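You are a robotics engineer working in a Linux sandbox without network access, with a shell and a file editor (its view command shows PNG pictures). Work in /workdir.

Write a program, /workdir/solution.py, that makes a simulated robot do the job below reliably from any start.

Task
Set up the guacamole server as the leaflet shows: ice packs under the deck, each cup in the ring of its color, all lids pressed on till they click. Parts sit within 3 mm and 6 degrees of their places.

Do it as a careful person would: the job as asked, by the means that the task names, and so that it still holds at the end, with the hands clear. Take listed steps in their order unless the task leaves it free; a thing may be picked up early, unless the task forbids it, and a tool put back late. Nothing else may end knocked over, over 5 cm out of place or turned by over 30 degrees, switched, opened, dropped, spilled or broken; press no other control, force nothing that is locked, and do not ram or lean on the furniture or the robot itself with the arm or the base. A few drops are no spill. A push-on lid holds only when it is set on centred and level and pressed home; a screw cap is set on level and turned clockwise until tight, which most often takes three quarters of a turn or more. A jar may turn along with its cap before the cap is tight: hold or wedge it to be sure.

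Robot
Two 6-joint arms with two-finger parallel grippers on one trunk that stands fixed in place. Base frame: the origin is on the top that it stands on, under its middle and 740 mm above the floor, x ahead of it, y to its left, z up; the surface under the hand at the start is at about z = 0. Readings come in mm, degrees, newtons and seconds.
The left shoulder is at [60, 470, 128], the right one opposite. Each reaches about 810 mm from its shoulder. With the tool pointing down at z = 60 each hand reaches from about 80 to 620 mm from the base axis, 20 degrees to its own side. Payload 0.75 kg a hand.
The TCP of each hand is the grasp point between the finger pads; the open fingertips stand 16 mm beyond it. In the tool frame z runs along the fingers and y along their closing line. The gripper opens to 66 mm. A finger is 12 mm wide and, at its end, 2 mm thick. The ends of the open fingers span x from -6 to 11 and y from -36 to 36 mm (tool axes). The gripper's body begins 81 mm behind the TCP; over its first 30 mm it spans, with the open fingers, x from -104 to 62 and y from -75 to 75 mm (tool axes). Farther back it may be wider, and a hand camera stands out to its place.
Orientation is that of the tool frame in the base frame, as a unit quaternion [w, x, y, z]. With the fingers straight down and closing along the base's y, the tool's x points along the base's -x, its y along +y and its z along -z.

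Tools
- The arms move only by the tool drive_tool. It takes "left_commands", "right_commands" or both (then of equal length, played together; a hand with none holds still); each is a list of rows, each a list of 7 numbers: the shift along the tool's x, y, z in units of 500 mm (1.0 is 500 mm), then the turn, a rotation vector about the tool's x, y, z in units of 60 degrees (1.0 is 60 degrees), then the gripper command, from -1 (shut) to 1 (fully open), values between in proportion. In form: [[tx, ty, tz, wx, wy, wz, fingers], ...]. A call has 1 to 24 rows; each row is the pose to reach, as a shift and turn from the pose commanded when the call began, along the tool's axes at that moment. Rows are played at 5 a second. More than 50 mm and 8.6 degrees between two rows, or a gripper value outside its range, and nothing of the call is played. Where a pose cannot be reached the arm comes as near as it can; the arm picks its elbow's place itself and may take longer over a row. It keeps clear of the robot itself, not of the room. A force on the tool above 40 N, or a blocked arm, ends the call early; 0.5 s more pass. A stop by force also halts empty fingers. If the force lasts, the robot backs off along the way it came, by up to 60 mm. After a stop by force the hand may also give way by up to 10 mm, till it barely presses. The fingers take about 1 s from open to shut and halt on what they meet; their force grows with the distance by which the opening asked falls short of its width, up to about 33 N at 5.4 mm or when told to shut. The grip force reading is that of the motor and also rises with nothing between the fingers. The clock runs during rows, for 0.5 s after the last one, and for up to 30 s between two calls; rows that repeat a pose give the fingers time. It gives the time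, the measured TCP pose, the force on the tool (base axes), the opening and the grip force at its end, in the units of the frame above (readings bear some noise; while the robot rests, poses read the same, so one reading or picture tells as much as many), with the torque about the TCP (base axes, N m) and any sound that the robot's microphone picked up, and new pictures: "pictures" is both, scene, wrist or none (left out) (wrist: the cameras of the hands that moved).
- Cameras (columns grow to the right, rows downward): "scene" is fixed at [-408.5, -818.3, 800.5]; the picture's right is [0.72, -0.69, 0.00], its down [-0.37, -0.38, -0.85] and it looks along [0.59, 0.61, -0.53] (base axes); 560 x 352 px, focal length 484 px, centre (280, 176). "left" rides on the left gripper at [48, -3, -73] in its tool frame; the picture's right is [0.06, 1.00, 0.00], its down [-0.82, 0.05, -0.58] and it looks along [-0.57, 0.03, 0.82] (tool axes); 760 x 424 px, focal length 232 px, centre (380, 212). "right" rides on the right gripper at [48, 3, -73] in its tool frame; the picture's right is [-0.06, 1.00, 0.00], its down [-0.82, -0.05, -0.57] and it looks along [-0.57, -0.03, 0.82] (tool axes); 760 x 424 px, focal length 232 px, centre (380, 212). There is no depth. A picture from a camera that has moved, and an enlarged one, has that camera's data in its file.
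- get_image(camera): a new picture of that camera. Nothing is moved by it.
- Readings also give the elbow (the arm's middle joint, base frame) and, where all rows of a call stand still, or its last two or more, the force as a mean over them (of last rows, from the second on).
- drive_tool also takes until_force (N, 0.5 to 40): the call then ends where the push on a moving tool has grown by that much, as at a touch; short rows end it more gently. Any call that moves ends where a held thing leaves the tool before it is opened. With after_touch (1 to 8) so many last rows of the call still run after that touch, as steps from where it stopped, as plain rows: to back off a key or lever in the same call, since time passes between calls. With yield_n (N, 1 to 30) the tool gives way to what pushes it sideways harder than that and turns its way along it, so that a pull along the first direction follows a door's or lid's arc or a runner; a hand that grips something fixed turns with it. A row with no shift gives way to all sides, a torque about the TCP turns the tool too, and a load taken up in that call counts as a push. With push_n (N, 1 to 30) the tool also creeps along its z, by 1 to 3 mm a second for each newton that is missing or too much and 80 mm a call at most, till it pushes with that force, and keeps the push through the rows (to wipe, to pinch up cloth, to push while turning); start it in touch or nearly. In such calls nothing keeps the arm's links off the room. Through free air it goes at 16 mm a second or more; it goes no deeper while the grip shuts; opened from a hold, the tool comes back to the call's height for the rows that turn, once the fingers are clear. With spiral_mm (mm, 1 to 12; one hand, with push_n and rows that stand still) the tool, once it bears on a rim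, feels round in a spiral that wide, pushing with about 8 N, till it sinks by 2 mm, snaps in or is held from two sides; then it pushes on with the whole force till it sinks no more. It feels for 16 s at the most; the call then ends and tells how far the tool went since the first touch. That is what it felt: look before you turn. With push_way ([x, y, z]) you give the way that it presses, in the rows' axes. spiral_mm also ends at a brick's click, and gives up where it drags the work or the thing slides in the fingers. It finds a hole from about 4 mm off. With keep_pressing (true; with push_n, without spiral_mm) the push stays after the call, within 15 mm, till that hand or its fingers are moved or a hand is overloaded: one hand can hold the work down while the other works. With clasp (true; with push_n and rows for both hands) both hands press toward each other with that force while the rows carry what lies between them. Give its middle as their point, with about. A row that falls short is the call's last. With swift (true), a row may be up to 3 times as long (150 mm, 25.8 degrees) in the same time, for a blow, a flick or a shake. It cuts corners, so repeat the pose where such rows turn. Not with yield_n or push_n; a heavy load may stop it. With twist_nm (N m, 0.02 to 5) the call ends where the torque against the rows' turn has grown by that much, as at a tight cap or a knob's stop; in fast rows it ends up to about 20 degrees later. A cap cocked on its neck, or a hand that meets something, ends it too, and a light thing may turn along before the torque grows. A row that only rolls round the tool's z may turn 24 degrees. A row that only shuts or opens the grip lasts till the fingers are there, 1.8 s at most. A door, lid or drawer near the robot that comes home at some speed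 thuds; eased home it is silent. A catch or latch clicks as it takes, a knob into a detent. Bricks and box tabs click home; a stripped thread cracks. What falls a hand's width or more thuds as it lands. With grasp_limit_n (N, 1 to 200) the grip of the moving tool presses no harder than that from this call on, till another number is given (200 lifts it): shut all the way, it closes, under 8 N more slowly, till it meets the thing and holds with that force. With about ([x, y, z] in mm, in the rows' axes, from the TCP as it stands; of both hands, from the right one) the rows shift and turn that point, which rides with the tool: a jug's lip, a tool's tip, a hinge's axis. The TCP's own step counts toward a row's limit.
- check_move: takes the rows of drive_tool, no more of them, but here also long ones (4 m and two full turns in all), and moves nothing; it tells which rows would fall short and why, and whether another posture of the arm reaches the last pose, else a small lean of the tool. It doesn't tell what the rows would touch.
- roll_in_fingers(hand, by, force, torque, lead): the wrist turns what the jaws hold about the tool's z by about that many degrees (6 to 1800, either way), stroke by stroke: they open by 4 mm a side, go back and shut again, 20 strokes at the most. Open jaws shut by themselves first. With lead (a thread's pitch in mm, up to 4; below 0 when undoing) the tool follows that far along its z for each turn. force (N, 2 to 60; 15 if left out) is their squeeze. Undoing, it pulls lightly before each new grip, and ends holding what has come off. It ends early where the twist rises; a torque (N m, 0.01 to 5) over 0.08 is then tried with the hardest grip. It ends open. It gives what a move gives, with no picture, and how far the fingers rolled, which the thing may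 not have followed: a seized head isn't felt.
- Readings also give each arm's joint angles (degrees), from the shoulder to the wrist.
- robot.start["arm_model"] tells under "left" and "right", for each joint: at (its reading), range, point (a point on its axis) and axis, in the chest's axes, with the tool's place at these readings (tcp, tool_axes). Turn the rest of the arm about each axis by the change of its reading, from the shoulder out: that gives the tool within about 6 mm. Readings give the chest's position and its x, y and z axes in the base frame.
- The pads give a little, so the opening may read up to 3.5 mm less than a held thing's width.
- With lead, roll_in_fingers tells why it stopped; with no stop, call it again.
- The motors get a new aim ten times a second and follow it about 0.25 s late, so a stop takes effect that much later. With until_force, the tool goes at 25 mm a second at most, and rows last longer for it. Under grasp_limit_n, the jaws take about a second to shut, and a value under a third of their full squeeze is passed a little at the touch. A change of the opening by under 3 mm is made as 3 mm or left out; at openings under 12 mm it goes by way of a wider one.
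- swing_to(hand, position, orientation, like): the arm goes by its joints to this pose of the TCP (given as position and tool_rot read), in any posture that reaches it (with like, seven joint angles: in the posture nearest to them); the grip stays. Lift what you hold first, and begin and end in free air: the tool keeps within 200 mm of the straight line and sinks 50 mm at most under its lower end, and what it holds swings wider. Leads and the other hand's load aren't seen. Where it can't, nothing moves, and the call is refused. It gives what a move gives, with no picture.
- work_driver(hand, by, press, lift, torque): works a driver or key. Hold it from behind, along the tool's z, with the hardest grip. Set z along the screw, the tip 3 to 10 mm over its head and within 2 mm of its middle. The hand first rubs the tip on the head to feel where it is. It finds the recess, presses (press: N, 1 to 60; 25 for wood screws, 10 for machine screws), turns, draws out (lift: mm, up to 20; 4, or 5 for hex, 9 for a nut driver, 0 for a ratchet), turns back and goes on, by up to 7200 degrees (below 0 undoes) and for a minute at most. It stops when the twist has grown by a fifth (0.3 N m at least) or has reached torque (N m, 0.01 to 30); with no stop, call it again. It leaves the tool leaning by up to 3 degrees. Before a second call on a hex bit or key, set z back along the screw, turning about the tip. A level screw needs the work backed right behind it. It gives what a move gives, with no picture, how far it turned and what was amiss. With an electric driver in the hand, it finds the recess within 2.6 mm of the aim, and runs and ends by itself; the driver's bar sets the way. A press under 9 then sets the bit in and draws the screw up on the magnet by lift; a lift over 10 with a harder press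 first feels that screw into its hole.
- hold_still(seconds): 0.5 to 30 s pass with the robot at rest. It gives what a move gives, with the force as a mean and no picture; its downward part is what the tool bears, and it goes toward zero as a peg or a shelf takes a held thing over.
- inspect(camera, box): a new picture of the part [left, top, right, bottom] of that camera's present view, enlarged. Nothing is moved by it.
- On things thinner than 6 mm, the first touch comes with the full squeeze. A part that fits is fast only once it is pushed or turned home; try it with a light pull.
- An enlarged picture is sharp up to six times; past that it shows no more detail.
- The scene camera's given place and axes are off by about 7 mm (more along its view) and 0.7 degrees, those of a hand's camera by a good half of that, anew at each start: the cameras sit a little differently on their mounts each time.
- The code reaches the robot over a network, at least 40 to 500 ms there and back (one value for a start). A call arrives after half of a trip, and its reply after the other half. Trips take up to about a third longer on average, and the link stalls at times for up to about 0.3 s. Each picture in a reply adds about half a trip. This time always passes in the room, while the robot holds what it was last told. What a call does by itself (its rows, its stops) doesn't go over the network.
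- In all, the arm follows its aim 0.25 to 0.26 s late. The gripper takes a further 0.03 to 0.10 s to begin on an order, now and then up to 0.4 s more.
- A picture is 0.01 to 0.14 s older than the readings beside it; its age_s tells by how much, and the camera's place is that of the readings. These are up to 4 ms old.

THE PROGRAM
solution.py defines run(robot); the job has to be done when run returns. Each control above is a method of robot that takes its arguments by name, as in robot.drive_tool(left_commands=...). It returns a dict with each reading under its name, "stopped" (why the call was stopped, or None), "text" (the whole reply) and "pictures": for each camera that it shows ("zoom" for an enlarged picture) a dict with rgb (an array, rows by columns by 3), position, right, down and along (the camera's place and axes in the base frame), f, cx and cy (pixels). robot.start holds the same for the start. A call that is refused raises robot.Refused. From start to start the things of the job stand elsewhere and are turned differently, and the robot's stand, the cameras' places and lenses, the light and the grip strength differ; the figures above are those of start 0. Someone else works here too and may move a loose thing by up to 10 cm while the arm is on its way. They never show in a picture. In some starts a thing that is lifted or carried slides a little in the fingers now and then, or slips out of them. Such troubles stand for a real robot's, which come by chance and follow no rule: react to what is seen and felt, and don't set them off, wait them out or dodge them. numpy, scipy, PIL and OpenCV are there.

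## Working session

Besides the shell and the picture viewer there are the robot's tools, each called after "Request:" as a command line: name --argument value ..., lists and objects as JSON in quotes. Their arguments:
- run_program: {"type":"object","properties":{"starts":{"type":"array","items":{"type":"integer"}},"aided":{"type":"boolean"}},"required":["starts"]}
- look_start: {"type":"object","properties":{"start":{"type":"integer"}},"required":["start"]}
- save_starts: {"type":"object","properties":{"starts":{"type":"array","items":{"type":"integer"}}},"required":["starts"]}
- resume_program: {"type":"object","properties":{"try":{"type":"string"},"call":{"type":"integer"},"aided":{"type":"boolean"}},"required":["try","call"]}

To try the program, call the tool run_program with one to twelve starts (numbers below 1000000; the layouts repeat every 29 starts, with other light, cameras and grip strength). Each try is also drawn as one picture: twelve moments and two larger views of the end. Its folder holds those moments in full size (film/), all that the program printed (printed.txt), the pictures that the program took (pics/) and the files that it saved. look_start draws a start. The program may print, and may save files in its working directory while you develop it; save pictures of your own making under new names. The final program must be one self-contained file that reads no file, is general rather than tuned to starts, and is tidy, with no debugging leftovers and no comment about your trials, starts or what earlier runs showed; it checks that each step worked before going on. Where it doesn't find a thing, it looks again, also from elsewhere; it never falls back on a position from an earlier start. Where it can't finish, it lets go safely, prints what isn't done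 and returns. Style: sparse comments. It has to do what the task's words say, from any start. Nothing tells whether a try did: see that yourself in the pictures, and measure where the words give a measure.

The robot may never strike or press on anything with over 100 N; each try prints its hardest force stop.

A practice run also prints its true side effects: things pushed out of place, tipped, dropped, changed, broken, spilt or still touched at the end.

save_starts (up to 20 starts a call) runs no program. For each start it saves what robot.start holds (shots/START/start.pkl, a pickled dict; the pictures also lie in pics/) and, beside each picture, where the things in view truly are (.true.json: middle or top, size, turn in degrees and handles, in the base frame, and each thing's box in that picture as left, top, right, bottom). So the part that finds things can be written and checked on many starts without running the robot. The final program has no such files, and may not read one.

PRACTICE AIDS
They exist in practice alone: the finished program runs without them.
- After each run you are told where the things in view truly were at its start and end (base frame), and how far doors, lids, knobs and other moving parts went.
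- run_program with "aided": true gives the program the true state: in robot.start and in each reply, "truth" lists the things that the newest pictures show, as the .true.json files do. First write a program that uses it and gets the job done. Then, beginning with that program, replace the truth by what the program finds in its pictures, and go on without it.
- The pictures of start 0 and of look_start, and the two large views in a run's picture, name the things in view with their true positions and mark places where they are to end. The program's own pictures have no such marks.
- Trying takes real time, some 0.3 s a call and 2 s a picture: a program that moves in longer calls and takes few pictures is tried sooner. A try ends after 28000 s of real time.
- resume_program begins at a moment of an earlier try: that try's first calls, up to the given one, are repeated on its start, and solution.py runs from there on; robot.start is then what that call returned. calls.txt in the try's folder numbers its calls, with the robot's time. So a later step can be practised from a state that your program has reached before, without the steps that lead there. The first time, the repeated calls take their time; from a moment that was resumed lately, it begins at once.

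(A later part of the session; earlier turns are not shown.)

```bash
cd /workdir && cat dev/p2b_spot.py && cat dev/dbg.py && cat dev/off.py
```

```text
# ---------------------------------------------------------------- finding

TABLE = np.array([[-70., -560.], [700., 660.]])
SYMMETRY = {'tub': 180, 'pack': 180, 'deck': 360}
PARTS = [('tub', None, 1), ('deck', None, 1), ('pack', None, 2), ('lid', None, 5)] + [('cup', c, 1) for c in RINGS]


def pattern(kind, colour):
    """Bands around a box: colour, whether it belongs there, height, middle, half size, from, to."""
    o = (0, 0)
    if kind == 'tub':
        return [('brown', 1, 50, o, (115, 83), -20, 0), ('brown', 0, 50, o, (115, 83), 2, 22)]
    if kind == 'pack':
        return [('blue', 1, 17, o, (26, 65), -30, 0), ('blue', 0, 17, o, (26, 65), 2, 14)]
    if kind == 'deck':
        return [(c, 1, 12, RINGS[c], o, 25.5, 32.5) for c in RINGS] + [('dark', 1, 12, (0, -30), (36, 50), -24, 0)]
    if kind == 'ring':
        return [(colour, 1, 12, o, o, 26, 32), (colour, 0, 12, o, o, 0, 21), ('dark', 1, 12, o, o, 34, 39)]
    if kind == 'lid':
        return [('cream', 1, 20, o, o, 0, 7), ('grey', 1, 20, o, o, 14, 28), ('edge', 1, 5, o, o, 30.5, 34),
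                ('plain', 1, 5, o, o, 39, 46)]
    if colour == 'white':
        return [('cream', 1, 43, o, o, 0, 23), ('cream', 0, 43, o, o, 29, 40), ('grey', 1, 43, o, o, 34, 46)]
    return [(colour, 1, 45, o, o, 0, 20), (colour, 1, 45, o, o, 20, 28), (colour, 0, 45, o, o, 30, 42)]


def ground(region, cell, z=0.):
    x, y = np.meshgrid(*(np.arange(low, high, cell) for low, high in np.transpose(region)))
    return np.dstack([x, y, np.full_like(x, z)])


def from_above(shots, colour, points):
    """How much of the colour the pictures show at these points; steep, near views count most."""
    total, weights = 0.25e-3, 1e-3
    for shot in shots:
        pixels, rays = shot.project(points), shot.pose[:3, 3] - points
        weight = sample(shot.free, pixels, cv2.INTER_NEAREST) * np.maximum(unit(rays)[..., 2] - 0.4, 0) ** 2
        total = total + weight * sample(shot.colours[colour].astype(np.float32), pixels)
        weights = weights + weight
    return (total / weights).astype(np.float32), np.float32(1e-3 / weights)


def spot(kind, colour, shots, region=TABLE, floor=0., least=0.5):
    """Places where the pictures show such a part, the likeliest first, as (score, part)."""
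    cell = 2.5 if kind not in SYMMETRY else 4.
    span = np.ceil((RADII[kind] + 25) / cell) * cell
    region = region + np.array([[-span], [span]])
    bands, views = pattern(kind, colour), {}
    for name, _, z, *_ in bands:
        if (name, z) not in views:
            views[name, z] = from_above(shots, name, ground(region, cell, floor + z))
    yaws = np.arange(0, SYMMETRY.get(kind, 1), 3 if len(shots) > 1 or kind == 'deck' else 5)
    scores = []
    for yaw in yaws:
        around, score = (ground([[-span] * 2, [span + 1] * 2], cell) @ turn(z=yaw))[..., :2], 1
        for name, wanted, z, middle, half, start, end in bands:
            beyond = abs(around - middle) - half
            distance = norm(np.maximum(beyond, 0), axis=2) + np.minimum(beyond.max(2), 0)
            kernel = np.float32((distance >= start) & (distance <= end))
            share, unseen = views[name, z]
            match = cv2.filter2D(share if wanted else 1 - share - 0.25 * unseen, -1, kernel / kernel.sum())
            score = score * np.maximum(match, 0.05)
        scores.append(score)
    best, score = np.argmax(scores, axis=0), np.max(scores, axis=0) ** (1.5 / len(bands))
    points, found = ground(region, cell, floor), []
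    while score.max() > least and len(found) < 12:
        at = np.unravel_index(score.argmax(), score.shape)
        found.append((score[at], Thing(kind, flat(*points[at], yaws[best[at]]), colour)))
        score[norm(points - points[at], axis=2) < RADII[kind] + 20] = 0
    return found


def rough_calibration(arms, shots):
    """Fits the arms' errors so that the pictures agree on where the small parts are."""
    sightings = []
    for kind, colour in [p[:2] for p in PARTS[2:]] + [('ring', c) for c in RINGS if c != 'white']:
        height = pattern(kind, colour)[0][2]
        for shot in shots:
            near = np.clip(shot.pose[:2, 3] + [[-380], [380]], *TABLE)
            for _, thing in spot(kind, colour, [shot], near, least=0.62):
                sightings.append((thing, shot, height, apply(inv(shot.pose), np.append(thing.place, height))))

    def measure(shot, mark):
        rows, misses = [np.zeros((0, 6))], [np.zeros(0)]
        for _, seen_in, height, ray in groups[mark]:
            if seen_in is shot:
                point = np.append(mark.place, height)
                miss = shot.project(ray, frame()) - shot.project(point)
                rates = (shot.project(point + 0.01 * np.eye(3)) - shot.project(point)).T * 100
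                weight = 0.5 / np.sqrt(1 + (norm(miss) * 6 / gate) ** 2)
                rows.append(weight * np.hstack([rates, np.radians(np.cross(point - shot.pose[:3, 3], rates))]))
                misses.append(weight * miss)
        return np.vstack(rows), np.concatenate(misses)

    for gate in (50, 40, 30, 20, 12):
        for thing, shot, height, ray in sightings:
            way = shot.pose[:3, :3] @ ray
            thing.pose = flat(*(shot.pose[:2, 3] + way[:2] * (height - shot.pose[2, 3]) / way[2]))
        close = np.array([[a.name == b.name and norm(a.place - b.place) < gate for a, *_ in sightings]
                          for b, *_ in sightings])
        groups = {}
        while len(close) and close.sum(1).max() > 1:
            members = np.flatnonzero(close[close.sum(1).argmax()])
            mark = Thing('ring', flat(*np.mean([sightings[k][0].place for k in members], axis=0)))
            groups[mark] = [sightings[k] for k in members]
            close[members], close[:, members] = False, False
        for _ in range(3 if groups else 0):
            adjust(arms, shots, list(groups), measure)
    log('sightings', len(sightings), [(g[0][0].name, len(g)) for g in groups.values()])  #D


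def fine_calibration(arms, shots, things):
    for reach in (8, 8, 6, 6, 4, 4, 3, 2, 2):
        adjust(arms, shots, things,
               lambda shot, thing: equations(shot, thing.edges_in(shot, things), reach, shot.pose[:3, 3]))


class Clutter:
    """The room taken by all that is neither bare table nor a part of the job."""

    def __init__(self, shots, things):
        points = ground(TABLE, 10, 8)
        blocked, views = np.zeros((2, *points.shape[:2]))
        for shot in shots:
            tint = norm(blur(np.log(shot.image / shot.white + 0.05), 2.5) @ (np.eye(3) - 1 / 3), axis=2)
            bare, usable = np.uint8(shot.colours['plain'] & (tint < 0.03)), cv2.erode(shot.free, np.ones((7, 7)))
            for thing in things:
                corners = np.clip(shot.project(thing.hull(9)), -3000, 3000)
                cv2.fillConvexPoly(usable, cv2.convexHull(np.int32(corners)), 0)
            bare = cv2.morphologyEx(bare | 1 - usable, cv2.MORPH_OPEN, np.ones((13, 13)))
            pixels = shot.project(points)
            seen = sample(usable, pixels, cv2.INTER_NEAREST) * unit(shot.pose[:3, 3] - points)[..., 2]
            views += seen
            blocked += seen * (1 - sample(bare, pixels, cv2.INTER_NEAREST))
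        taken = ndimage.binary_opening(blocked > 0.62 * views, np.ones((2, 2)))
        wide = ndimage.binary_opening(ndimage.binary_closing(taken, np.ones((4, 1))), np.ones((16, 1)))
        leaflets = np.maximum.accumulate(wide & (points[..., 0] > 470), axis=1)
        heights = np.maximum(92 * (taken & ~leaflets), np.minimum(20 * np.cumsum(leaflets, axis=1), 270))
        heights[norm(points[..., :2], axis=2) < 48] = 400
        for shoulder in SHOULDERS.values():
            out = norm(points[..., :2] - shoulder[:2], axis=2)
            heights[out < 125] = np.where(out < 65, 200, 25 * taken)[out < 125]
        solid = np.arange(0, 400, 10)[:, None, None] < heights
        self.heights = heights  #D
        self.gaps = 10 * np.where(solid, 0.5 - ndimage.distance_transform_edt(solid),
                                  ndimage.distance_transform_edt(~solid) - 0.5)

    def gap(self, points):
        cells = (points - np.append(TABLE[0], 0)) / 10
        return ndimage.map_coordinates(self.gaps, cells.T[::-1], order=1, mode='nearest')




# ---- development harness
import pickle, time, traceback, sys
np.set_printoptions(precision=2, suppress=True, linewidth=220, legacy='1.25')
_OUT = None
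_N = [0, 0.]
_TRUTH = []


def log(*a):
    print(f'[{_N[0]} {_N[1]:.0f}s]', *[round(float(x), 2) if isinstance(x, (float, np.floating)) else x for x in a], file=_OUT or sys.stdout, flush=True)


def truth(name, p):
    c = [t for t in _TRUTH if name in t['name']]
    if not c:
        return None
    t = min(c, key=lambda t: norm(np.array(t['centre'][:2]) - p[:2]))
    return t['centre'], t['yaw'], t['tilt'], t['foot_top_z']


_G = [np.eye(4)]
_NAMES = {'ice tub': 'tub', 'ice pack': 'pack', 'cup deck': 'deck', 'cup lid': 'lid'}
_MID = dict(tub=25, pack=10, deck=17.5, lid=10.5, cup=23)


def _true(thing, tr=None):
    p = apply(_G[0] @ thing.pose, _MID[thing.kind] * UP)
    c = [t for t in tr or _TRUTH if _NAMES.get(t['name'], t['name']) == thing.name]
    if not c: return p, None
    return p, min(c, key=lambda t: norm(t['centre'] - p))


def note(tag, job=None, shots=None, thing=None, share=None, before=None, arm=None, T=None):
    if tag == 'survey':
        tr = [t for c in job.robot.calls for t in c['truth'] or []]
        pr = [(p, t['centre']) for p, t in (_true(x, tr) for x in job.things) if t]
        if pr:
            A, B = np.array(pr)[:, 0, :2], np.array(pr)[:, 1, :2]; a, b = A - A.mean(0), B - B.mean(0)
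            R = turn(z=np.degrees(np.arctan2((a[:, 0] * b[:, 1] - a[:, 1] * b[:, 0]).sum(), (a * b).sum())))
            _G[0] = frame((*(B.mean(0) - R[:2, :2] @ A.mean(0)), 0), R); log('survey err', norm(a @ R[:2, :2].T - b, axis=1).round(1))
        log('survey', [(t.name, t.place.round().tolist(), round(support(t, shots, job.things), 2)) for t in job.things])
        for a in job.arms: log(a.errors)
        pickle.dump(([(a.errors, a.mount) for a in job.arms], [(t.kind, t.pose, t.colour) for t in job.things], job.clutter.heights, _G[0]), open('cal.pkl', 'wb'))
    elif share is not None:
        p, t = _true(thing); d = offset(thing.pose, before)
        if tag == 'in hand': d = d @ np.kron(np.eye(2), thing.base.pose[:3, :3])
        log(' ', tag, thing.name, round(share, 2), d.round(1), *(('err', (p - t['centre']).round(1), 'tilt', t['tilt'], round(tilt_of(thing.pose), 1)) if t else ()))
        _FITS.append(dict(i=_N[0], tag=tag, share=share, k=job.things.index(thing) if thing in job.things else -1, before=before, things=[(t.kind, t.pose, t.colour) for t in job.things]))
    else:
        log(' ', tag, thing.name, offset(arm.pose, T).round(1), 'F', arm.force)


_FITS = []


class _Spy:
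    def __init__(s, robot):
        s._r = robot; s.Refused = robot.Refused; s.calls = []
        s.start = s._keep('start', {}, robot.start)

    def _keep(s, name, k, r):
        r = dict(r); t = r.pop('truth', None)
        if t: _TRUTH[:] = t
        c = dict(r); c['truth'] = t; c['call'] = (name, k)
        c['pictures'] = {n: {a: b for a, b in p.items() if a != 'rgb'} for n, p in r.get('pictures', {}).items()}
        s.calls.append(c); _N[0] = len(s.calls) - 1; _N[1] = r.get('time_s', _N[1])
        for line in r['text'].split('\n'):
            if not line.startswith(('left', 'right', 'chest', 'time_s', 'stopped', 'taken')) and 'times;' not in line: log('  TEXT', line)
        return r

    def __getattr__(s, name):
        return lambda **k: s._keep(name, k, getattr(s._r, name)(**k))


def _wrap(f):
    def run(robot):
        global _OUT
        _OUT = open('log.txt', 'w'); spy = _Spy(robot)
        try:
            f(spy)
        except Exception:
            log(traceback.format_exc()); print('EXC', traceback.format_exc()[-300:])
        log('cpu', time.process_time())
        pickle.dump(_FITS, open('fits.pkl', 'wb'))
        pickle.dump(spy.calls, open('log.pkl', 'wb'))
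    return run


run = _wrap(run)
# offline helpers: exec(open('dev/off.py').read())
import os;os.environ['OPENBLAS_NUM_THREADS']='1'
import pickle,glob,json,sys,time
for _f in ['p1_base','p2_vision','p2b_spot','p3_arm','p4_task']:
    if os.path.exists(f'/workdir/dev/{_f}.py'): exec(compile(open(f'/workdir/dev/{_f}.py').read(),_f,'exec'))
np.set_printoptions(precision=2,suppress=True,linewidth=220,legacy='1.25')
def log(*a): print(*a)
def note(*a,**k): pass
def load(run):
    L=pickle.load(open(run+'/log.pkl','rb'));fs=sorted(glob.glob(run+'/pics/*.png'),key=lambda f:(int(f.split('/')[-1].split('_')[0]),f));k=0
    for r in L:
        for n in sorted(r['pictures']):
            if 'rgb' not in r['pictures'][n]:
                r['pictures'][n]['file']=fs[k];r['pictures'][n]['rgb']=cv2.imread(fs[k])[...,::-1].copy();k+=1
    return L
class FakeRobot:
    def __init__(s,L): s.start=L[0]
def true_things(tr):
    out=[]
    for t in tr:
        n=t['name'];kind={'ice tub':'tub','ice pack':'pack','cup deck':'deck','cup lid':'lid'}.get(n,'cup' if n.endswith(' cup') else None)
        if kind: out.append(Thing(kind,flat(*t['centre'][:2],t['foot_top_z'][0],t['yaw']),n.split()[0] if kind=='cup' else None))
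    return out
def all_truth(L):
    out=[]
    for r in L:
        for t in r.get('truth') or []:
            if not any(o['name']==t['name'] and norm(np.subtract(o['centre'],t['centre']))<20 for o in out): out.append(t)
    return out
def shots_of(L,mount=True):
    arms={h:Arm(FakeRobot(L),h) for h in('left','right')};shots=[]
    for i,r in enumerate(L):
        for h,a in arms.items():
            if h+'_position' in r: a.read(r)
            p=r['pictures'].get(h)
            if 'zoom' in r['pictures'] and r.get('call',(0,{}))[1].get('camera')==h: p=r['pictures']['zoom']
            if p is not None:
                s=Shot(a,p);s.i=i;s.rgb=p['rgb'];shots.append(s)
                if i==0 and mount: fit_mount(s)
    return list(arms.values()),shots
def drawn(shot,things,sc=1,reach=2,box=None):
    im=cv2.resize(shot.rgb[...,::-1],None,fx=sc,fy=sc,interpolation=cv2.INTER_CUBIC).copy()
    for t in things:
        e=t if isinstance(t,np.ndarray) else t.edges_in(shot)
        if not len(e): continue
        m,_=shot.misses(e,reach)
        for p,o in zip(shot.project(e[:,0]),m): cv2.circle(im,tuple(((p+.5)*sc).astype(int)),1,(0,255,0) if abs(o)<.7 else (0,255,255) if abs(o)<9 else (0,0,255),-1)
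    return im if box is None else im[int(box[1]*sc):int(box[3]*sc),int(box[0]*sc):int(box[2]*sc)]
def montage(ims,cols,f='tmp/a.png'):
    h=max(i.shape[0] for i in ims);w=max(i.shape[1] for i in ims);W=np.zeros((h*((len(ims)+cols-1)//cols),w*cols,3),np.uint8)
    for k,i in enumerate(ims): W[k//cols*h:k//cols*h+i.shape[0],k%cols*w:k%cols*w+i.shape[1]]=i if i.ndim==3 else i[...,None]
    cv2.imwrite(f,W)
def with_cal(run,st):
    L=load(run);arms,shots=shots_of(L,False);c=pickle.load(open(f'tmp/cal{st}.pkl','rb'))
    for a,(e,m) in zip(arms,c[0]): a.errors,a.mount=e,m
    for s in shots:
        s.update();r=L[s.i]['pictures'];s.name=(r.get('zoom') or r[s.arm.hand])['file'].split('/')[-1][:-4]
    return L,arms,{s.name:s for s in shots},[Thing(*t) for t in c[1]]
def ray(s,u): return unit(s.pose[:3,:3]@np.append((np.array(u)-s.centre)/s.f,1))
def at_z(s,u,z): d=ray(s,u);return s.pose[:3,3]+d*(z-s.pose[2,3])/d[2]
```

```bash
cd /workdir && cat dev/p4_task.py
```

```text
# ---------------------------------------------------------------- the job

# x, y, z, heading and lean of the hand
SURVEY = {'left': [(440, 170, 200, 0, 0), (400, 200, 220, -110, -15), (280, 100, 200, -70, -15),
                   (200, 180, 220, -10, -25), (230, 300, 170, -120, -25), (310, 420, 240, 10, -25),
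                   (400, 380, 230, 50, -20), (530, 450, 200, -10, 0)],
          'right': [(460, -130, 200, 0, 0), (420, -150, 220, 110, -10), (280, -50, 200, 70, -5),
                    (130, -200, 220, 10, -20), (220, -200, 170, 120, -25), (310, -250, 240, -10, -25),
                    (420, -290, 230, 60, -20), (520, -300, 200, 0, 5)]}

Grip = collections.namedtuple('Grip', 'y tips top opening width sink')
GRIPS = {'pack': Grip(y=0, tips=8, top=20, opening=66, width=51.3, sink=5),
         'deck': Grip(y=-19, tips=15, top=35, opening=40, width=11.6, sink=8),
         'cup': Grip(y=0, tips=31, top=46, opening=66, width=55.6, sink=26),
         'lid': Grip(y=0, tips=10.3, top=21, opening=40, width=14.3, sink=7)}
LEANS = (0, 10, -10, 20, -20, 30, -30)
BODY = np.array([(x, side * y, z) for side in (-1, 1) for x, y, z in [
    (-104, 26, -92), (-113, 26, -113), (-70, 26, -105), (-40, 26, -83), (28, 75, -72), (-28, 75, -72), (28, 40, -72),
    (-28, 40, -72), (52, 10, -70), (62, 10, -80), (-35, 25, -160), (0, 30, -200)]])
FINGER = np.array([(8, 2.5, 16), (-4, 2.5, 16), (12, 9, 1), (-7, 9, 1), (15, 16, -15), (-13, 16, -15), (25, 28, -48),
                   (-25, 28, -48)])
STANDING = (10, 10, .4, .2, .2, 5)
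IN_HAND = (3, .7, 3, 1, 5, 1)


def grasp_on(kind, heading, lean):
    """The tool's pose in the part's own axes."""
    R, grip = pointing(heading, lean), GRIPS[kind]
    pad, lowest = R @ [1.5, 0, 10], min((R @ [x, 0, 16])[2] for x in (-5, 8))
    return frame((-pad[0], grip.y - pad[1], grip.tips - lowest), R)


def turns_of(kind):
    return [flat(0, 0, 0, yaw) for yaw in range(0, 360, SYMMETRY.get(kind, 15))]


def hand_points(opening):
    finger = FINGER + [0, opening / 2, 0]
    return np.vstack([BODY, finger, finger * [1, -1, 1]])


class Job:
    def __init__(self, robot):
        self.robot = robot
        self.arms = [Arm(robot, hand) for hand in SHOULDERS]
        self.things, self.clutter = [], None

    def parts(self, kind, colour=None):
        return [thing for thing in self.things if (thing.kind, thing.colour) == (kind, colour)]

    def load_of(self, arm):
        return next((thing for thing in self.things if thing.base is arm), None)

    # ---- moving about

    def crowding(self, points, without=None, room=14):
        """A cost that grows as the points come closer to anything than room."""
        gaps = [thing.gap(points).min() for thing in self.things if thing is not without
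                and norm(points[:, :2] - thing.place, axis=1).min() < thing.radius + room]
        if self.clutter:
            gaps.append(self.clutter.gap(points).min() - 6)
        return sum(max(room - gap, 0) ** 2 for gap in gaps) / 16

    def go(self, arm, T):
        """Takes the clearest way to T, with the other arm out of the way."""
        for other in self.arms:
            if other is not arm and not other.parked:
                self.park(other)
        self.cross(arm, T)

    def cross(self, arm, T):
        load, points = self.load_of(arm), hand_points(arm.width)
        if load:
            points = np.vstack([points, apply(inv(arm.pose), load.hull())])
        near = norm(offset(T, arm.goal)[[0, 1, 5]]) < 25
        routes = []
        for height, bulge in itertools.product(range(0 if near else 105, 231, 25), (0, 35, -35, 70, -70)):
            poses = arm.route(T, height, bulge)
            swept = np.vstack([apply(P, points) for P in poses])
            strain = max(0, -min(arm.leeway(P) for P in poses[::2]))
            routes.append((self.crowding(swept, load, 24) + 10 * strain + height / 40 + abs(bulge) / 40, poses))
        cost, poses = min(routes, key=lambda route: route[0])
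        log('  route', arm.hand, cost, T[:3, 3], poses[7][:3, 3])  #D
        arm.parked = False
        arm.travel(poses + [T], 30 if load else 40)

    def park(self, arm):
        self.cross(arm, frame(arm.shoulder + [220, 0, 130], pointing(0)))
        arm.parked = True

    def view(self, arm, point, height=120, twist=0):
        """A picture from above the point."""
        arm.opening = FULL_OPENING
        heading = bearing(point - arm.shoulder) + twist
        poses = [arm.within_reach(frame(point + height * UP - [back, 0, 0], pointing(heading))) for back in (0, 30, 60)]
        self.go(arm, min(poses, key=lambda T: self.crowding(apply(T, BODY))))
        return arm.look()

    # ---- finding the parts

    def survey(self):
        shots = [Shot(arm, self.robot.start['pictures'][arm.hand]) for arm in self.arms]
        for arm, shot in zip(self.arms, shots):
            fit_mount(shot)
            arm.sync()
        for arm in self.arms:
            for *point, heading, lean in SURVEY[arm.hand]:
                self.go(arm, frame(point, pointing(heading, lean)))
                shots.append(arm.look())
        rough_calibration(self.arms, shots)
        self.collect(shots)
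        fine_calibration(self.arms, shots, self.things)
        for tub, arm in itertools.product(self.parts('tub'), self.arms[::-1]):
            shots += [self.view(arm, tub.pose[:3, 3], height, twist) for height, twist in ((130, -25), (170, 25))]
        fine_calibration(self.arms, shots, self.things)
        self.clutter = Clutter(shots, self.things)
        note('survey', job=self, shots=shots)  #D

    def collect(self, shots):
        self.things = [thing for kind, colour, count in PARTS for _, thing in spot(kind, colour, shots, least=0.6)[:count]]

    def locate(self, thing, shots):
        """Looks for a standing part where it was, then round about; tells whether it was found."""
        before = thing.pose
        share = fit(thing, shots, STANDING, self.things)
        note('locate', thing=thing, share=share, before=before, shots=shots, job=self)  #D
        if share > 0.6:
            return True
        region = before[:2, 3] + [[-140], [140]]
        for _, found in spot(thing.kind, thing.colour, shots, region, before[2, 3])[:5]:
            if all(other is thing or norm(other.place - found.place) > 35 for other in self.parts(thing.kind, thing.colour)):
                thing.pose = min((found.pose @ Z for Z in turns_of(thing.kind)), key=lambda T: norm(offset(T, before)))
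                share = fit(thing, shots, STANDING, self.things)
                note('locate2', thing=thing, share=share, before=before, shots=shots, job=self)  #D
                if share > 0.5:
                    return True
        thing.pose = before
        return False

    def search(self, thing):
        free = [arm for arm in self.arms if not self.load_of(arm)]
        arm = min(free, key=lambda arm: norm(arm.shoulder[:2] - thing.place))
        shots = []
        for shift, twist in (((0, 0, 0), 0), ((-50, 70, 0), 40), ((-50, -70, 0), -40)):
            shots.append(self.view(arm, thing.pose[:3, 3] + shift, 200, twist))
            if self.locate(thing, shots):
                return
        raise Trouble(f'the {thing.name} is not to be seen')

    def feel_in_hand(self, arm, thing, shot):
        """Finds how the part lies in the fingers."""
        pivot, before = arm.pose @ frame(10 * UP), thing.pose
        others, results = [], []
        for slide, roll in itertools.product((0, 5), (0, -10, 10, -20, 20)):
            thing.pose = pivot @ frame(slide * UP, turn(y=roll)) @ inv(pivot) @ before
            results.append((fit(thing, [shot], IN_HAND, others, pivot) - 0.1 * bool(results), thing.pose))
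            if results[0][0] > 0.7:
                break
        share, thing.pose = max(results, key=lambda result: result[0])
        note('in hand', thing=thing, share=share, before=before, shots=[shot], job=self)  #D
        if share < 0.4:
            thing.pose = before

    # ---- planning

    def effort(self, arm, thing, T):
        """How awkward it is to hold the part with the tool at T; infinite when out of reach."""
        grip = GRIPS[thing.kind]
        leeway = min(arm.leeway(T), arm.leeway(raised(T, grip.sink + 20)))
        if leeway < 1:
            return np.inf
        q = arm.joints_for(T)
        return (self.crowding(apply(T, hand_points(grip.opening)), thing) + max(14 - leeway, 0) / 2
                + abs(q[5]) / 60 + abs(q[3]) / 15)

    def holds(self, thing, poses):
        """For each arm and way to hold the part: the least effort, the part's pose and the grasp."""
        best = {}
        for pose, arm, lean in itertools.product(poses, self.arms, LEANS):
            if norm(pose[:2, 3] - arm.shoulder[:2]) < 610 + 3.5 * abs(lean):
                for heading in (90, -90) if thing.kind in SYMMETRY else range(0, 360, 15):
                    grasp = grasp_on(thing.kind, heading, lean)
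                    cost = self.effort(arm, thing, pose @ grasp) + (lean / 18) ** 2
                    key = arm, lean, heading if thing.kind == 'deck' else 0
                    if cost < best.get(key, [np.inf])[0]:
                        best[key] = cost, pose, grasp
        return best

    def free_spots(self, thing, region):
        ghost, spots = Thing(thing.kind, frame()), []
        for point, yaw in itertools.product(ground(region, 30).reshape(-1, 3), range(0, SYMMETRY.get(thing.kind, 1), 30)):
            ghost.pose = flat(*point, yaw)
            points = np.vstack([ghost.hull(), ghost.hull(-20)]) * [1, 1, 0] + 9 * UP
            inside = any(abs(apply(inv(t.pose), point)[:2] / [115, 83]).max() < 1 for t in self.things
                         if t.kind in ('tub', 'deck') and t is not thing)
            if not inside and self.crowding(points, thing, 16) == 0:
                spots.append(ghost.pose)
        return spots

    def plan(self, thing, targets):
        """The arm, the grasp, and a spot on the table if the other arm has to take over there."""
        def link(picks, puts):
            return min([(picks[key][0] + puts[key][0], key[0], picks[key][2]) for key in picks if key in puts],
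                       key=lambda way: way[0], default=(np.inf, None, None))

        picks, puts = self.holds(thing, [thing.pose]), self.holds(thing, targets)
        ways = [(*link(picks, puts), None)]
        if ways[0][0] > 14 + sum(min([cost for cost, *_ in end.values()], default=0) for end in (picks, puts)):
            spots = self.free_spots(thing, [[90, -210], [520, 211]])
            for pose in sorted(spots, key=lambda T: max(norm(T[:3, 3] - arm.shoulder) for arm in self.arms))[:40]:
                middle = self.holds(thing, [pose])
                cost, arm, grasp = link(picks, middle)
                ways.append((cost + link(middle, puts)[0] + 12, arm, grasp, pose))
        cost, *way = min(ways, key=lambda way: way[0])
        log('plan', thing.name, thing.place, 'direct', ways[0][0], 'best', cost, way[0] and way[0].hand, way[0] and 180 - tilt_of(way[1]), way[2] is not None and way[2][:2, 3])  #D
        if cost == np.inf:
            raise Trouble(f'the {thing.name} or its place is out of reach')
        return way

    # ---- handling

    def pick(self, thing, targets):
        """Picks the part up; returns the arm and the spot for a handover, if any."""
        grip = GRIPS[thing.kind]
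        clear = grip.top - grip.tips
        for _ in range(5):
            arm, grasp, handover = self.plan(thing, targets)
            before, arm.opening = thing.pose, grip.opening
            self.go(arm, arm.within_reach(raised(before @ grasp, clear + 42)))
            if not self.locate(thing, [arm.look()]):
                self.search(thing)
            elif norm(offset(thing.pose, before)) < 10:
                break
        else:
            raise Trouble(f'the {thing.name} does not stay in view')
        arm.lower(thing.pose @ grasp, 10 * UP, (clear + 18, clear + 6, 4, 0))
        arm.grip(0, 6)
        log('gripped', thing.name, arm.width, offset(arm.pose, thing.pose @ grasp))  #D
        if abs(arm.width - grip.width) > 3.5:
            raise Trouble(f'the fingers missed the {thing.name}')
        thing.ride_on(arm)
        shift = (thing.on_base @ grasp)[:3, 3] * [1, 0, 1]
        thing.on_base = frame(shift) @ inv(grasp)
        arm.move(raised(arm.goal, grip.sink + 12), 10)
        arm.move(arm.within_reach(raised(arm.goal, 20)))
        self.feel_in_hand(arm, thing, arm.look())
        return arm, handover

    def check_hold(self, arm, thing):
        if arm.width < GRIPS[thing.kind].width - 5:
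            raise Trouble(f'the {thing.name} slipped out')

    def best_pose(self, arm, thing, poses):
        return min((T @ Z for T in poses for Z in turns_of(thing.kind)),
                   key=lambda T: min(self.effort(arm, thing, T @ inv(thing.on_base)),
                                     1e4 - arm.leeway(T @ inv(thing.on_base))))

    def release(self, arm, thing):
        arm.press([0])
        thing.ride_on(None)
        arm.grip(min(GRIPS[thing.kind].opening, arm.width + 14), 4)
        arm.move(arm.within_reach(raised(arm.goal, 24)), 10)

    def set_down(self, arm, thing, pose):
        T = self.best_pose(arm, thing, [pose]) @ inv(thing.on_base)
        self.go(arm, arm.within_reach(raised(T, 25)))
        arm.lower(T, thing.on_base[:3, 3], (8, 0))
        arm.press([3, 3])
        self.release(arm, thing)

    def seat(self, arm, thing, base, seats):
        """Lowers the held part into its seat on the base, again and again until it goes all the way."""
        grip = GRIPS[thing.kind]
        seat = inv(base.pose) @ self.best_pose(arm, thing, [base.pose @ S for S in seats])
        for k in range(8):
            self.go(arm, arm.within_reach(raised(base.pose @ seat @ inv(thing.on_base), grip.sink + 32)))
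            shot = arm.look()
            self.check_hold(arm, thing)
            if thing.kind != 'lid':
                self.feel_in_hand(arm, thing, shot)
            stand = base.base if thing.kind == 'lid' else base
            before = stand.pose
            share = fit(stand, [shot], (1.5, 1.5, .3, .1, .1, .5), self.things, reaches=(6, 4, 3, 2, 2))
            note('base', thing=stand, share=share, before=before, shots=[shot], job=self)  #D
            if share < 0.4:
                stand.pose = before
            aside = frame(turn(z=137 * k) @ [1.3 * (k > 1), 0, 0])
            T, point = aside @ base.pose @ seat @ inv(thing.on_base), thing.on_base[:3, 3]
            arm.lower(T, point, grip.sink + np.array([18, 11, 5]))
            if self.press_home(arm, thing, T):
                self.release(arm, thing)
                thing.pose = base.pose @ seat
                return
            arm.move(raised(T, grip.sink + 12), 10)
        raise Trouble(f'the {thing.name} does not go into its place')

    def press_home(self, arm, thing, T):
        clicks = arm.clicks
        if thing.kind == 'cup':
            arm.move(raised(T, 16), 4)
            if offset(arm.pose, T)[2] > 22:
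                return False
        arm.move(T, 4)
        arm.press([3, 5, 5])
        note('down', thing=thing, arm=arm, T=T)  #D
        if thing.kind != 'lid':
            return offset(arm.pose, T)[2] < 2.2
        for force in (12, 18, 24, 29):
            if arm.clicks == clicks and offset(arm.pose, T)[2] < (4 if force > 12 else 9):
                arm.press([force - 3, force, force])
                note(f'press {force}', thing=thing, arm=arm, T=T)  #D
        arm.press([8, 3])
        return arm.clicks > clicks

    def sits(self, arm, thing, base, seats):
        """Checks by sight that the part is in its seat."""
        shot, before = self.view(arm, apply(thing.pose, GRIPS[thing.kind].top * UP), 110), thing.pose
        if thing.kind != 'deck':
            self.locate(base.base if thing.kind == 'lid' else base, [shot])
        share = fit(thing, [shot], (3, 3, 3, 3, 3, 2) if thing.kind in SYMMETRY else (2, 2, 1, 2, 2, 1), self.things, reaches=(6, 4, 3, 2, 2))
        note('sits', thing=thing, share=share, before=before, shots=[shot], job=self)  #D
        miss = min((offset(thing.pose, base.pose @ S @ Z) for S in seats for Z in turns_of(thing.kind)), key=norm)
        log('SITS', thing.name, share, miss)  #D
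        if thing.kind == 'lid':
            thing.pose = base.pose @ seats[0]
            return True
        return share > 0.4 and norm(miss[:3]) < 2.8 and norm(miss[3:5]) < 3

    def back_off(self):
        """Lets go of whatever is held, on a free spot if it is in the air, and lifts the hands."""
        for arm in self.arms:
            thing = self.load_of(arm)
            if thing and arm.width > GRIPS[thing.kind].width - 5:
                arm.move(arm.within_reach(raised(arm.goal, 20)), 10)
                arm.sync()
                spots = self.free_spots(thing, np.clip(thing.place + [[-330], [330]], [90, -400], [480, 480]))
                spots = sorted(spots, key=lambda T: norm(T[:2, 3] - thing.place) + norm(T[:3, 3] - arm.shoulder) / 2)
                self.set_down(arm, thing, self.best_pose(arm, thing, spots[:30]))
            elif not arm.parked:
                if thing:
                    thing.ride_on(None)
                    thing.pose = flat(*thing.place, 0, bearing(thing.pose[:3, 0]))
                arm.grip(min(arm.width + 20, FULL_OPENING))
                arm.move(arm.within_reach(raised(arm.goal, 40)), 10)
                arm.sync()

    def install(self, kind, colour, base, seats):
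        """Brings a loose part of that kind into one of the seats on the base."""
        thing = None
        for _ in range(5):
            try:
                thing = thing or min((part for part in self.parts(kind, colour) if not part.base),
                                     key=lambda part: norm(part.place - (base.pose @ seats[0])[:2, 3]))
                arm, handover = self.pick(thing, [base.pose @ S for S in seats])
                if handover is not None:
                    self.set_down(arm, thing, handover)
                    continue
                self.seat(arm, thing, base, seats)
                if self.sits(arm, thing, base, seats):
                    thing.ride_on(base)
                    return thing
            except Trouble as trouble:
                log('TROUBLE', trouble)  #D
                self.back_off()
        raise Trouble(f'the {thing.name} could not be put in its place')

    def assemble(self):
        tub = self.parts('tub')[0]
        for bay in sorted((flat(x, 0, 6) for x in (-55, 55)), key=lambda S: (tub.pose @ S)[1, 3]):
            self.install('pack', None, tub, [bay])
        ways_round = [flat(0, 0, 42, yaw) for yaw in (0, 180)]
        deck = self.install('deck', None, tub, [S for S in ways_round if (tub.pose @ S)[0, 1] > -0.4])
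        cups = [self.install('cup', colour, deck, [flat(*RINGS[colour], -14)]) for colour in RINGS]
        for cup in sorted(cups, key=lambda cup: -cup.place[1]):
            self.install('lid', None, cup, [flat(0, 0, 39)])


def run(robot):
    job = Job(robot)
    try:
        job.survey()
        job.assemble()
        print('The server is set up.')
    except Trouble as trouble:
        print('Not done:', trouble)
    for arm in job.arms:
        if not arm.parked:
            job.park(arm)
```

```bash
cd /workdir && grep -v 'route' runs/018_start1/log.txt | cut -c1-260; ls runs/018_start1 runs/018_start1/pics | head -90
```

```text
[42 80s] sightings 101 [('pack', 13), ('red cup', 12), ('lid', 7), ('lid', 7), ('purple cup', 7), ('green cup', 7), ('yellow cup', 7), ('yellow ring', 7), ('lid', 6), ('white cup', 5), ('pack', 4), ('lid', 4), ('lid', 4), ('purple ring', 3), ('red ring', 3), (
[51 121s] survey err [0.3 1.  0.8 0.6 1.  0.4 2.  0.9 1.2 0.5 0.6 0.6 1.1 1.8]
[51 121s] survey [('tub', [313.0, 42.0], 0.82), ('deck', [260.0, 323.0], 0.95), ('pack', [512.0, 393.0], 1.0), ('pack', [458.0, 219.0], 0.99), ('lid', [66.0, -206.0], 0.96), ('lid', [129.0, -70.0], 0.89), ('lid', [526.0, -384.0], 0.92), ('lid', [483.0, -18.0],
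[51 121s] [-1.04 -0.63 -0.38  3.01 -2.55 -1.55 -6.75  1.52 -0.17  0.17  0.64  0.19 -0.08]
[51 121s] [-1.22 -0.52 -0.12  3.86  1.63  1.31  6.79 -1.49  2.01  0.12  0.5  -0.02  0.05]
[51 121s] plan pack [457.72 218.78] direct 11.83 best 11.83 left 0.0 False
[53 128s]   locate pack 1.0 [ 0.4 -0.2 -0.5 -0.   0.   0. ] err [ 0.8  0.3 -0.5] tilt 0 0.0
[54 130s]      miss 30 [ 0.41  0.28 -0.52  0.19 -0.11  0.  ]
[55 132s]      miss 18 [-0.56  0.23  0.09  0.06 -0.12  0.09]
[56 134s]      miss 4 [-0.04 -0.17 -1.01  0.1   0.02  0.19]
[57 135s]      miss 0 [-0.27 -0.37 -0.36  0.07  0.26 -0.25]
[58 137s] gripped pack 51.3 [ 0.12  0.22  0.22 -0.21 -0.09  0.09]
[61 139s]   in hand pack 0.8 [-0.9  0.1  0.2  0.1  0.2  0.2] err [ 0.1 -0.9 -1.2] tilt 1 0.8
[63 145s]   in hand pack 0.74 [-1.1  0.  -0.5 -0.1 -0.2 -0. ] err [-2.   0.2 -1.1] tilt 0 0.4
[63 145s]   base tub 0.83 [ 0.7  0.1  0.1  0.  -0.   0. ] err [0.4 0.  0.1] tilt 0 0.0
[64 147s]      miss 23 [-0.08 -0.64  0.32 -0.1  -0.2   0.23]
[65 148s]      miss 16 [-1.93 -0.9   0.03 -0.07  0.25 -0.16]
[66 149s]      miss 10 [-0.62 -0.04  1.   -0.07 -0.1  -0.23]
[68 152s]   down pack [ 0.6 -0.8  2.8 -0.4  0.   0.3] F [ 3.7 -5.5 15.1]
[71 155s]   in hand pack 0.58 [ 9.8 -1.1  3.8  1.   8.6  1.1] err [ 6.3  0.7 -4.3] tilt 3 8.6
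[71 155s]   base tub 0.96 [ 0.2 -0.3  0.2  0.  -0.  -0.1] err [ 0.6 -0.2  0.3] tilt 0 0.1
[72 157s]      miss 23 [-1.26 -1.54  2.18 -0.37  0.13  0.09]
[73 158s]      miss 16 [-0.34 -0.3   1.17 -0.14 -0.21  0.23]
[74 159s]      miss 10 [ 0.17 -0.43  0.57 -0.03 -0.21  0.16]
[76 162s]   down pack [ 0.6  0.4 -2.1  0.4 -0.5 -0.3] F [ 5.7 -8.5 11.3]
[82 172s]   locate tub 1.0 [-1.   0.6 -0.1  0.   0.   0.1] err [-0.4  0.4  0.2] tilt 0 0.1
[82 172s]   sits pack 0.75 [-5.2  0.1  0.9  2.2 -0.5  2. ] err [-0.8  0.5 -1.8] tilt 3 2.3
[82 172s] SITS pack 0.75 [-4.32 -0.48  1.06  2.18 -0.53  1.83]
[82 172s] plan pack [309.11 -13.52] direct 26.79 best 26.79 right 30.0 False
[85 180s]   locate pack 0.59 [-0.3 -0.3 -0.1  0.   0.1 -0.9] err [-1.1  0.2 -1.9] tilt 3 2.3
[85 180s]   locate2 pack 0.59 [-0.  -0.9 -0.  -2.2  0.6 -0.9] err [-0.8 -0.  -1.8] tilt 3 0.1
[86 183s]      miss 30 [-1.87 -1.61  1.27  0.08  0.63  0.14]
[87 185s]      miss 18 [ 0.97  1.03  1.11  0.39 -0.08 -0.28]
[88 186s]      miss 4 [ 0.83  0.63  0.37  0.28 -0.2  -0.12]
[89 187s]      miss 0 [ 1.04  0.07  0.26  0.4  -0.2  -0.13]
[90 189s] gripped pack 51.3 [-1.19  0.21 -1.56 -0.51  0.31  0.16]
[93 192s]   in hand pack 0.66 [17.5  0.1  7.6 -0.5  3.  -0.1] err [-19.5  -0.4   0.1] tilt 2 3.2
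[96 202s]   in hand pack 0.87 [-0.4 -0.1  0.4  0.3 -3.4  0. ] err [19.   0.1 -1.9] tilt 3 3.4
[96 202s]   base tub 0.68 [ 0.1 -0.3  0.4  0.1  0.  -0. ] err [-0.2  0.   0.6] tilt 0 0.1
[97 204s]      miss 23 [-0.75 -0.71 -3.75 -0.23 -0.04 -0.12]
[98 205s]      miss 16 [-0.8  -0.22 -3.27 -0.22  0.02 -0.05]
[99 206s]      miss 10 [-2.67 -0.73 -9.02 -0.3   0.77 -0.15]
[101 209s]   down pack [ 4.4  1.  17.2  1.3 -0.3 -0.1] F [-1.3 -0.8 33.7]
[104 213s]   in hand pack 0.62 [ -5.9   0.1  -0.3  -0.8 -24.6   0.5] err [18.9  0.6 -6.9] tilt 20 24.7
[104 213s]   base tub 0.61 [-0.1 -0.3  0.2  0.  -0.  -0.1] err [-0.3 -0.3  0.9] tilt 0 0.1
[105 216s]      miss 23 [-0.99 -0.95 -1.69 -0.13 -0.02  0.01]
[106 216s]      miss 16 [-0.93 -1.77 -8.52  0.28  0.4  -0.55]
[107 218s]      miss 10 [ -1.58  -2.67 -14.85   0.32   0.83  -0.9 ]
[108 220s]   TEXT stops so far: 1, the hardest at 40 N
[108 220s] stopped right stopped in row 6 (right hand): the force on the tool passed its limit at 40 N (the readings are from after the stop); the commanded pose is now the measured one
[108 220s] TROUBLE the right hand was stopped: stopped in row 6 (right hand): the force on the tool passed its limit at 40 N (the readings are from after the stop); the commanded pose is now the measured one
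[109 221s]   TEXT stops so far: 1, the hardest at 40 N
[110 222s]   TEXT stops so far: 1, the hardest at 40 N
[111 227s]   TEXT stops so far: 1, the hardest at 40 N
[112 229s]   TEXT stops so far: 2, the hardest at 53 N
[112 229s] stopped right stopped in row 7 (right hand): the force on the tool passed its limit at 53 N (the readings are from after the stop); the commanded pose is now the measured one
[113 234s]   TEXT stops so far: 2, the hardest at 53 N
[114 237s]   TEXT stops so far: 2, the hardest at 53 N
[114 237s] cpu 31.19
runs/018_start1:
cal.pkl
calls.txt
film
film.png
fits.pkl
log.pkl
log.txt
pics
printed.txt
solution.py

runs/018_start1/pics:
000_left.json
000_left.png
000_right.json
000_right.png
000_scene.json
000_scene.png
006_left.json
006_left.png
010_left.json
010_left.png
012_left.json
012_left.png
015_left.json
015_left.png
019_left.json
019_left.png
023_left.json
023_left.png
025_left.json
025_left.png
028_left.json
028_left.png
032_right.json
032_right.png
036_right.json
036_right.png
038_right.json
038_right.png
041_right.json
041_right.png
045_right.json
045_right.png
049_right.json
049_right.png
052_right.json
052_right.png
054_right.json
054_right.png
057_right.json
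057_right.png
059_right.json
059_right.png
063_left.json
063_left.png
066_left.json
066_left.png
069_left.json
069_left.png
078_left.json
078_left.png
081_left.json
081_left.png
090_left.json
090_left.png
103_left.json
103_left.png
106_right.json
106_right.png
116_right.json
116_right.png
120_right.json
120_right.png
129_right.json
129_right.png
```

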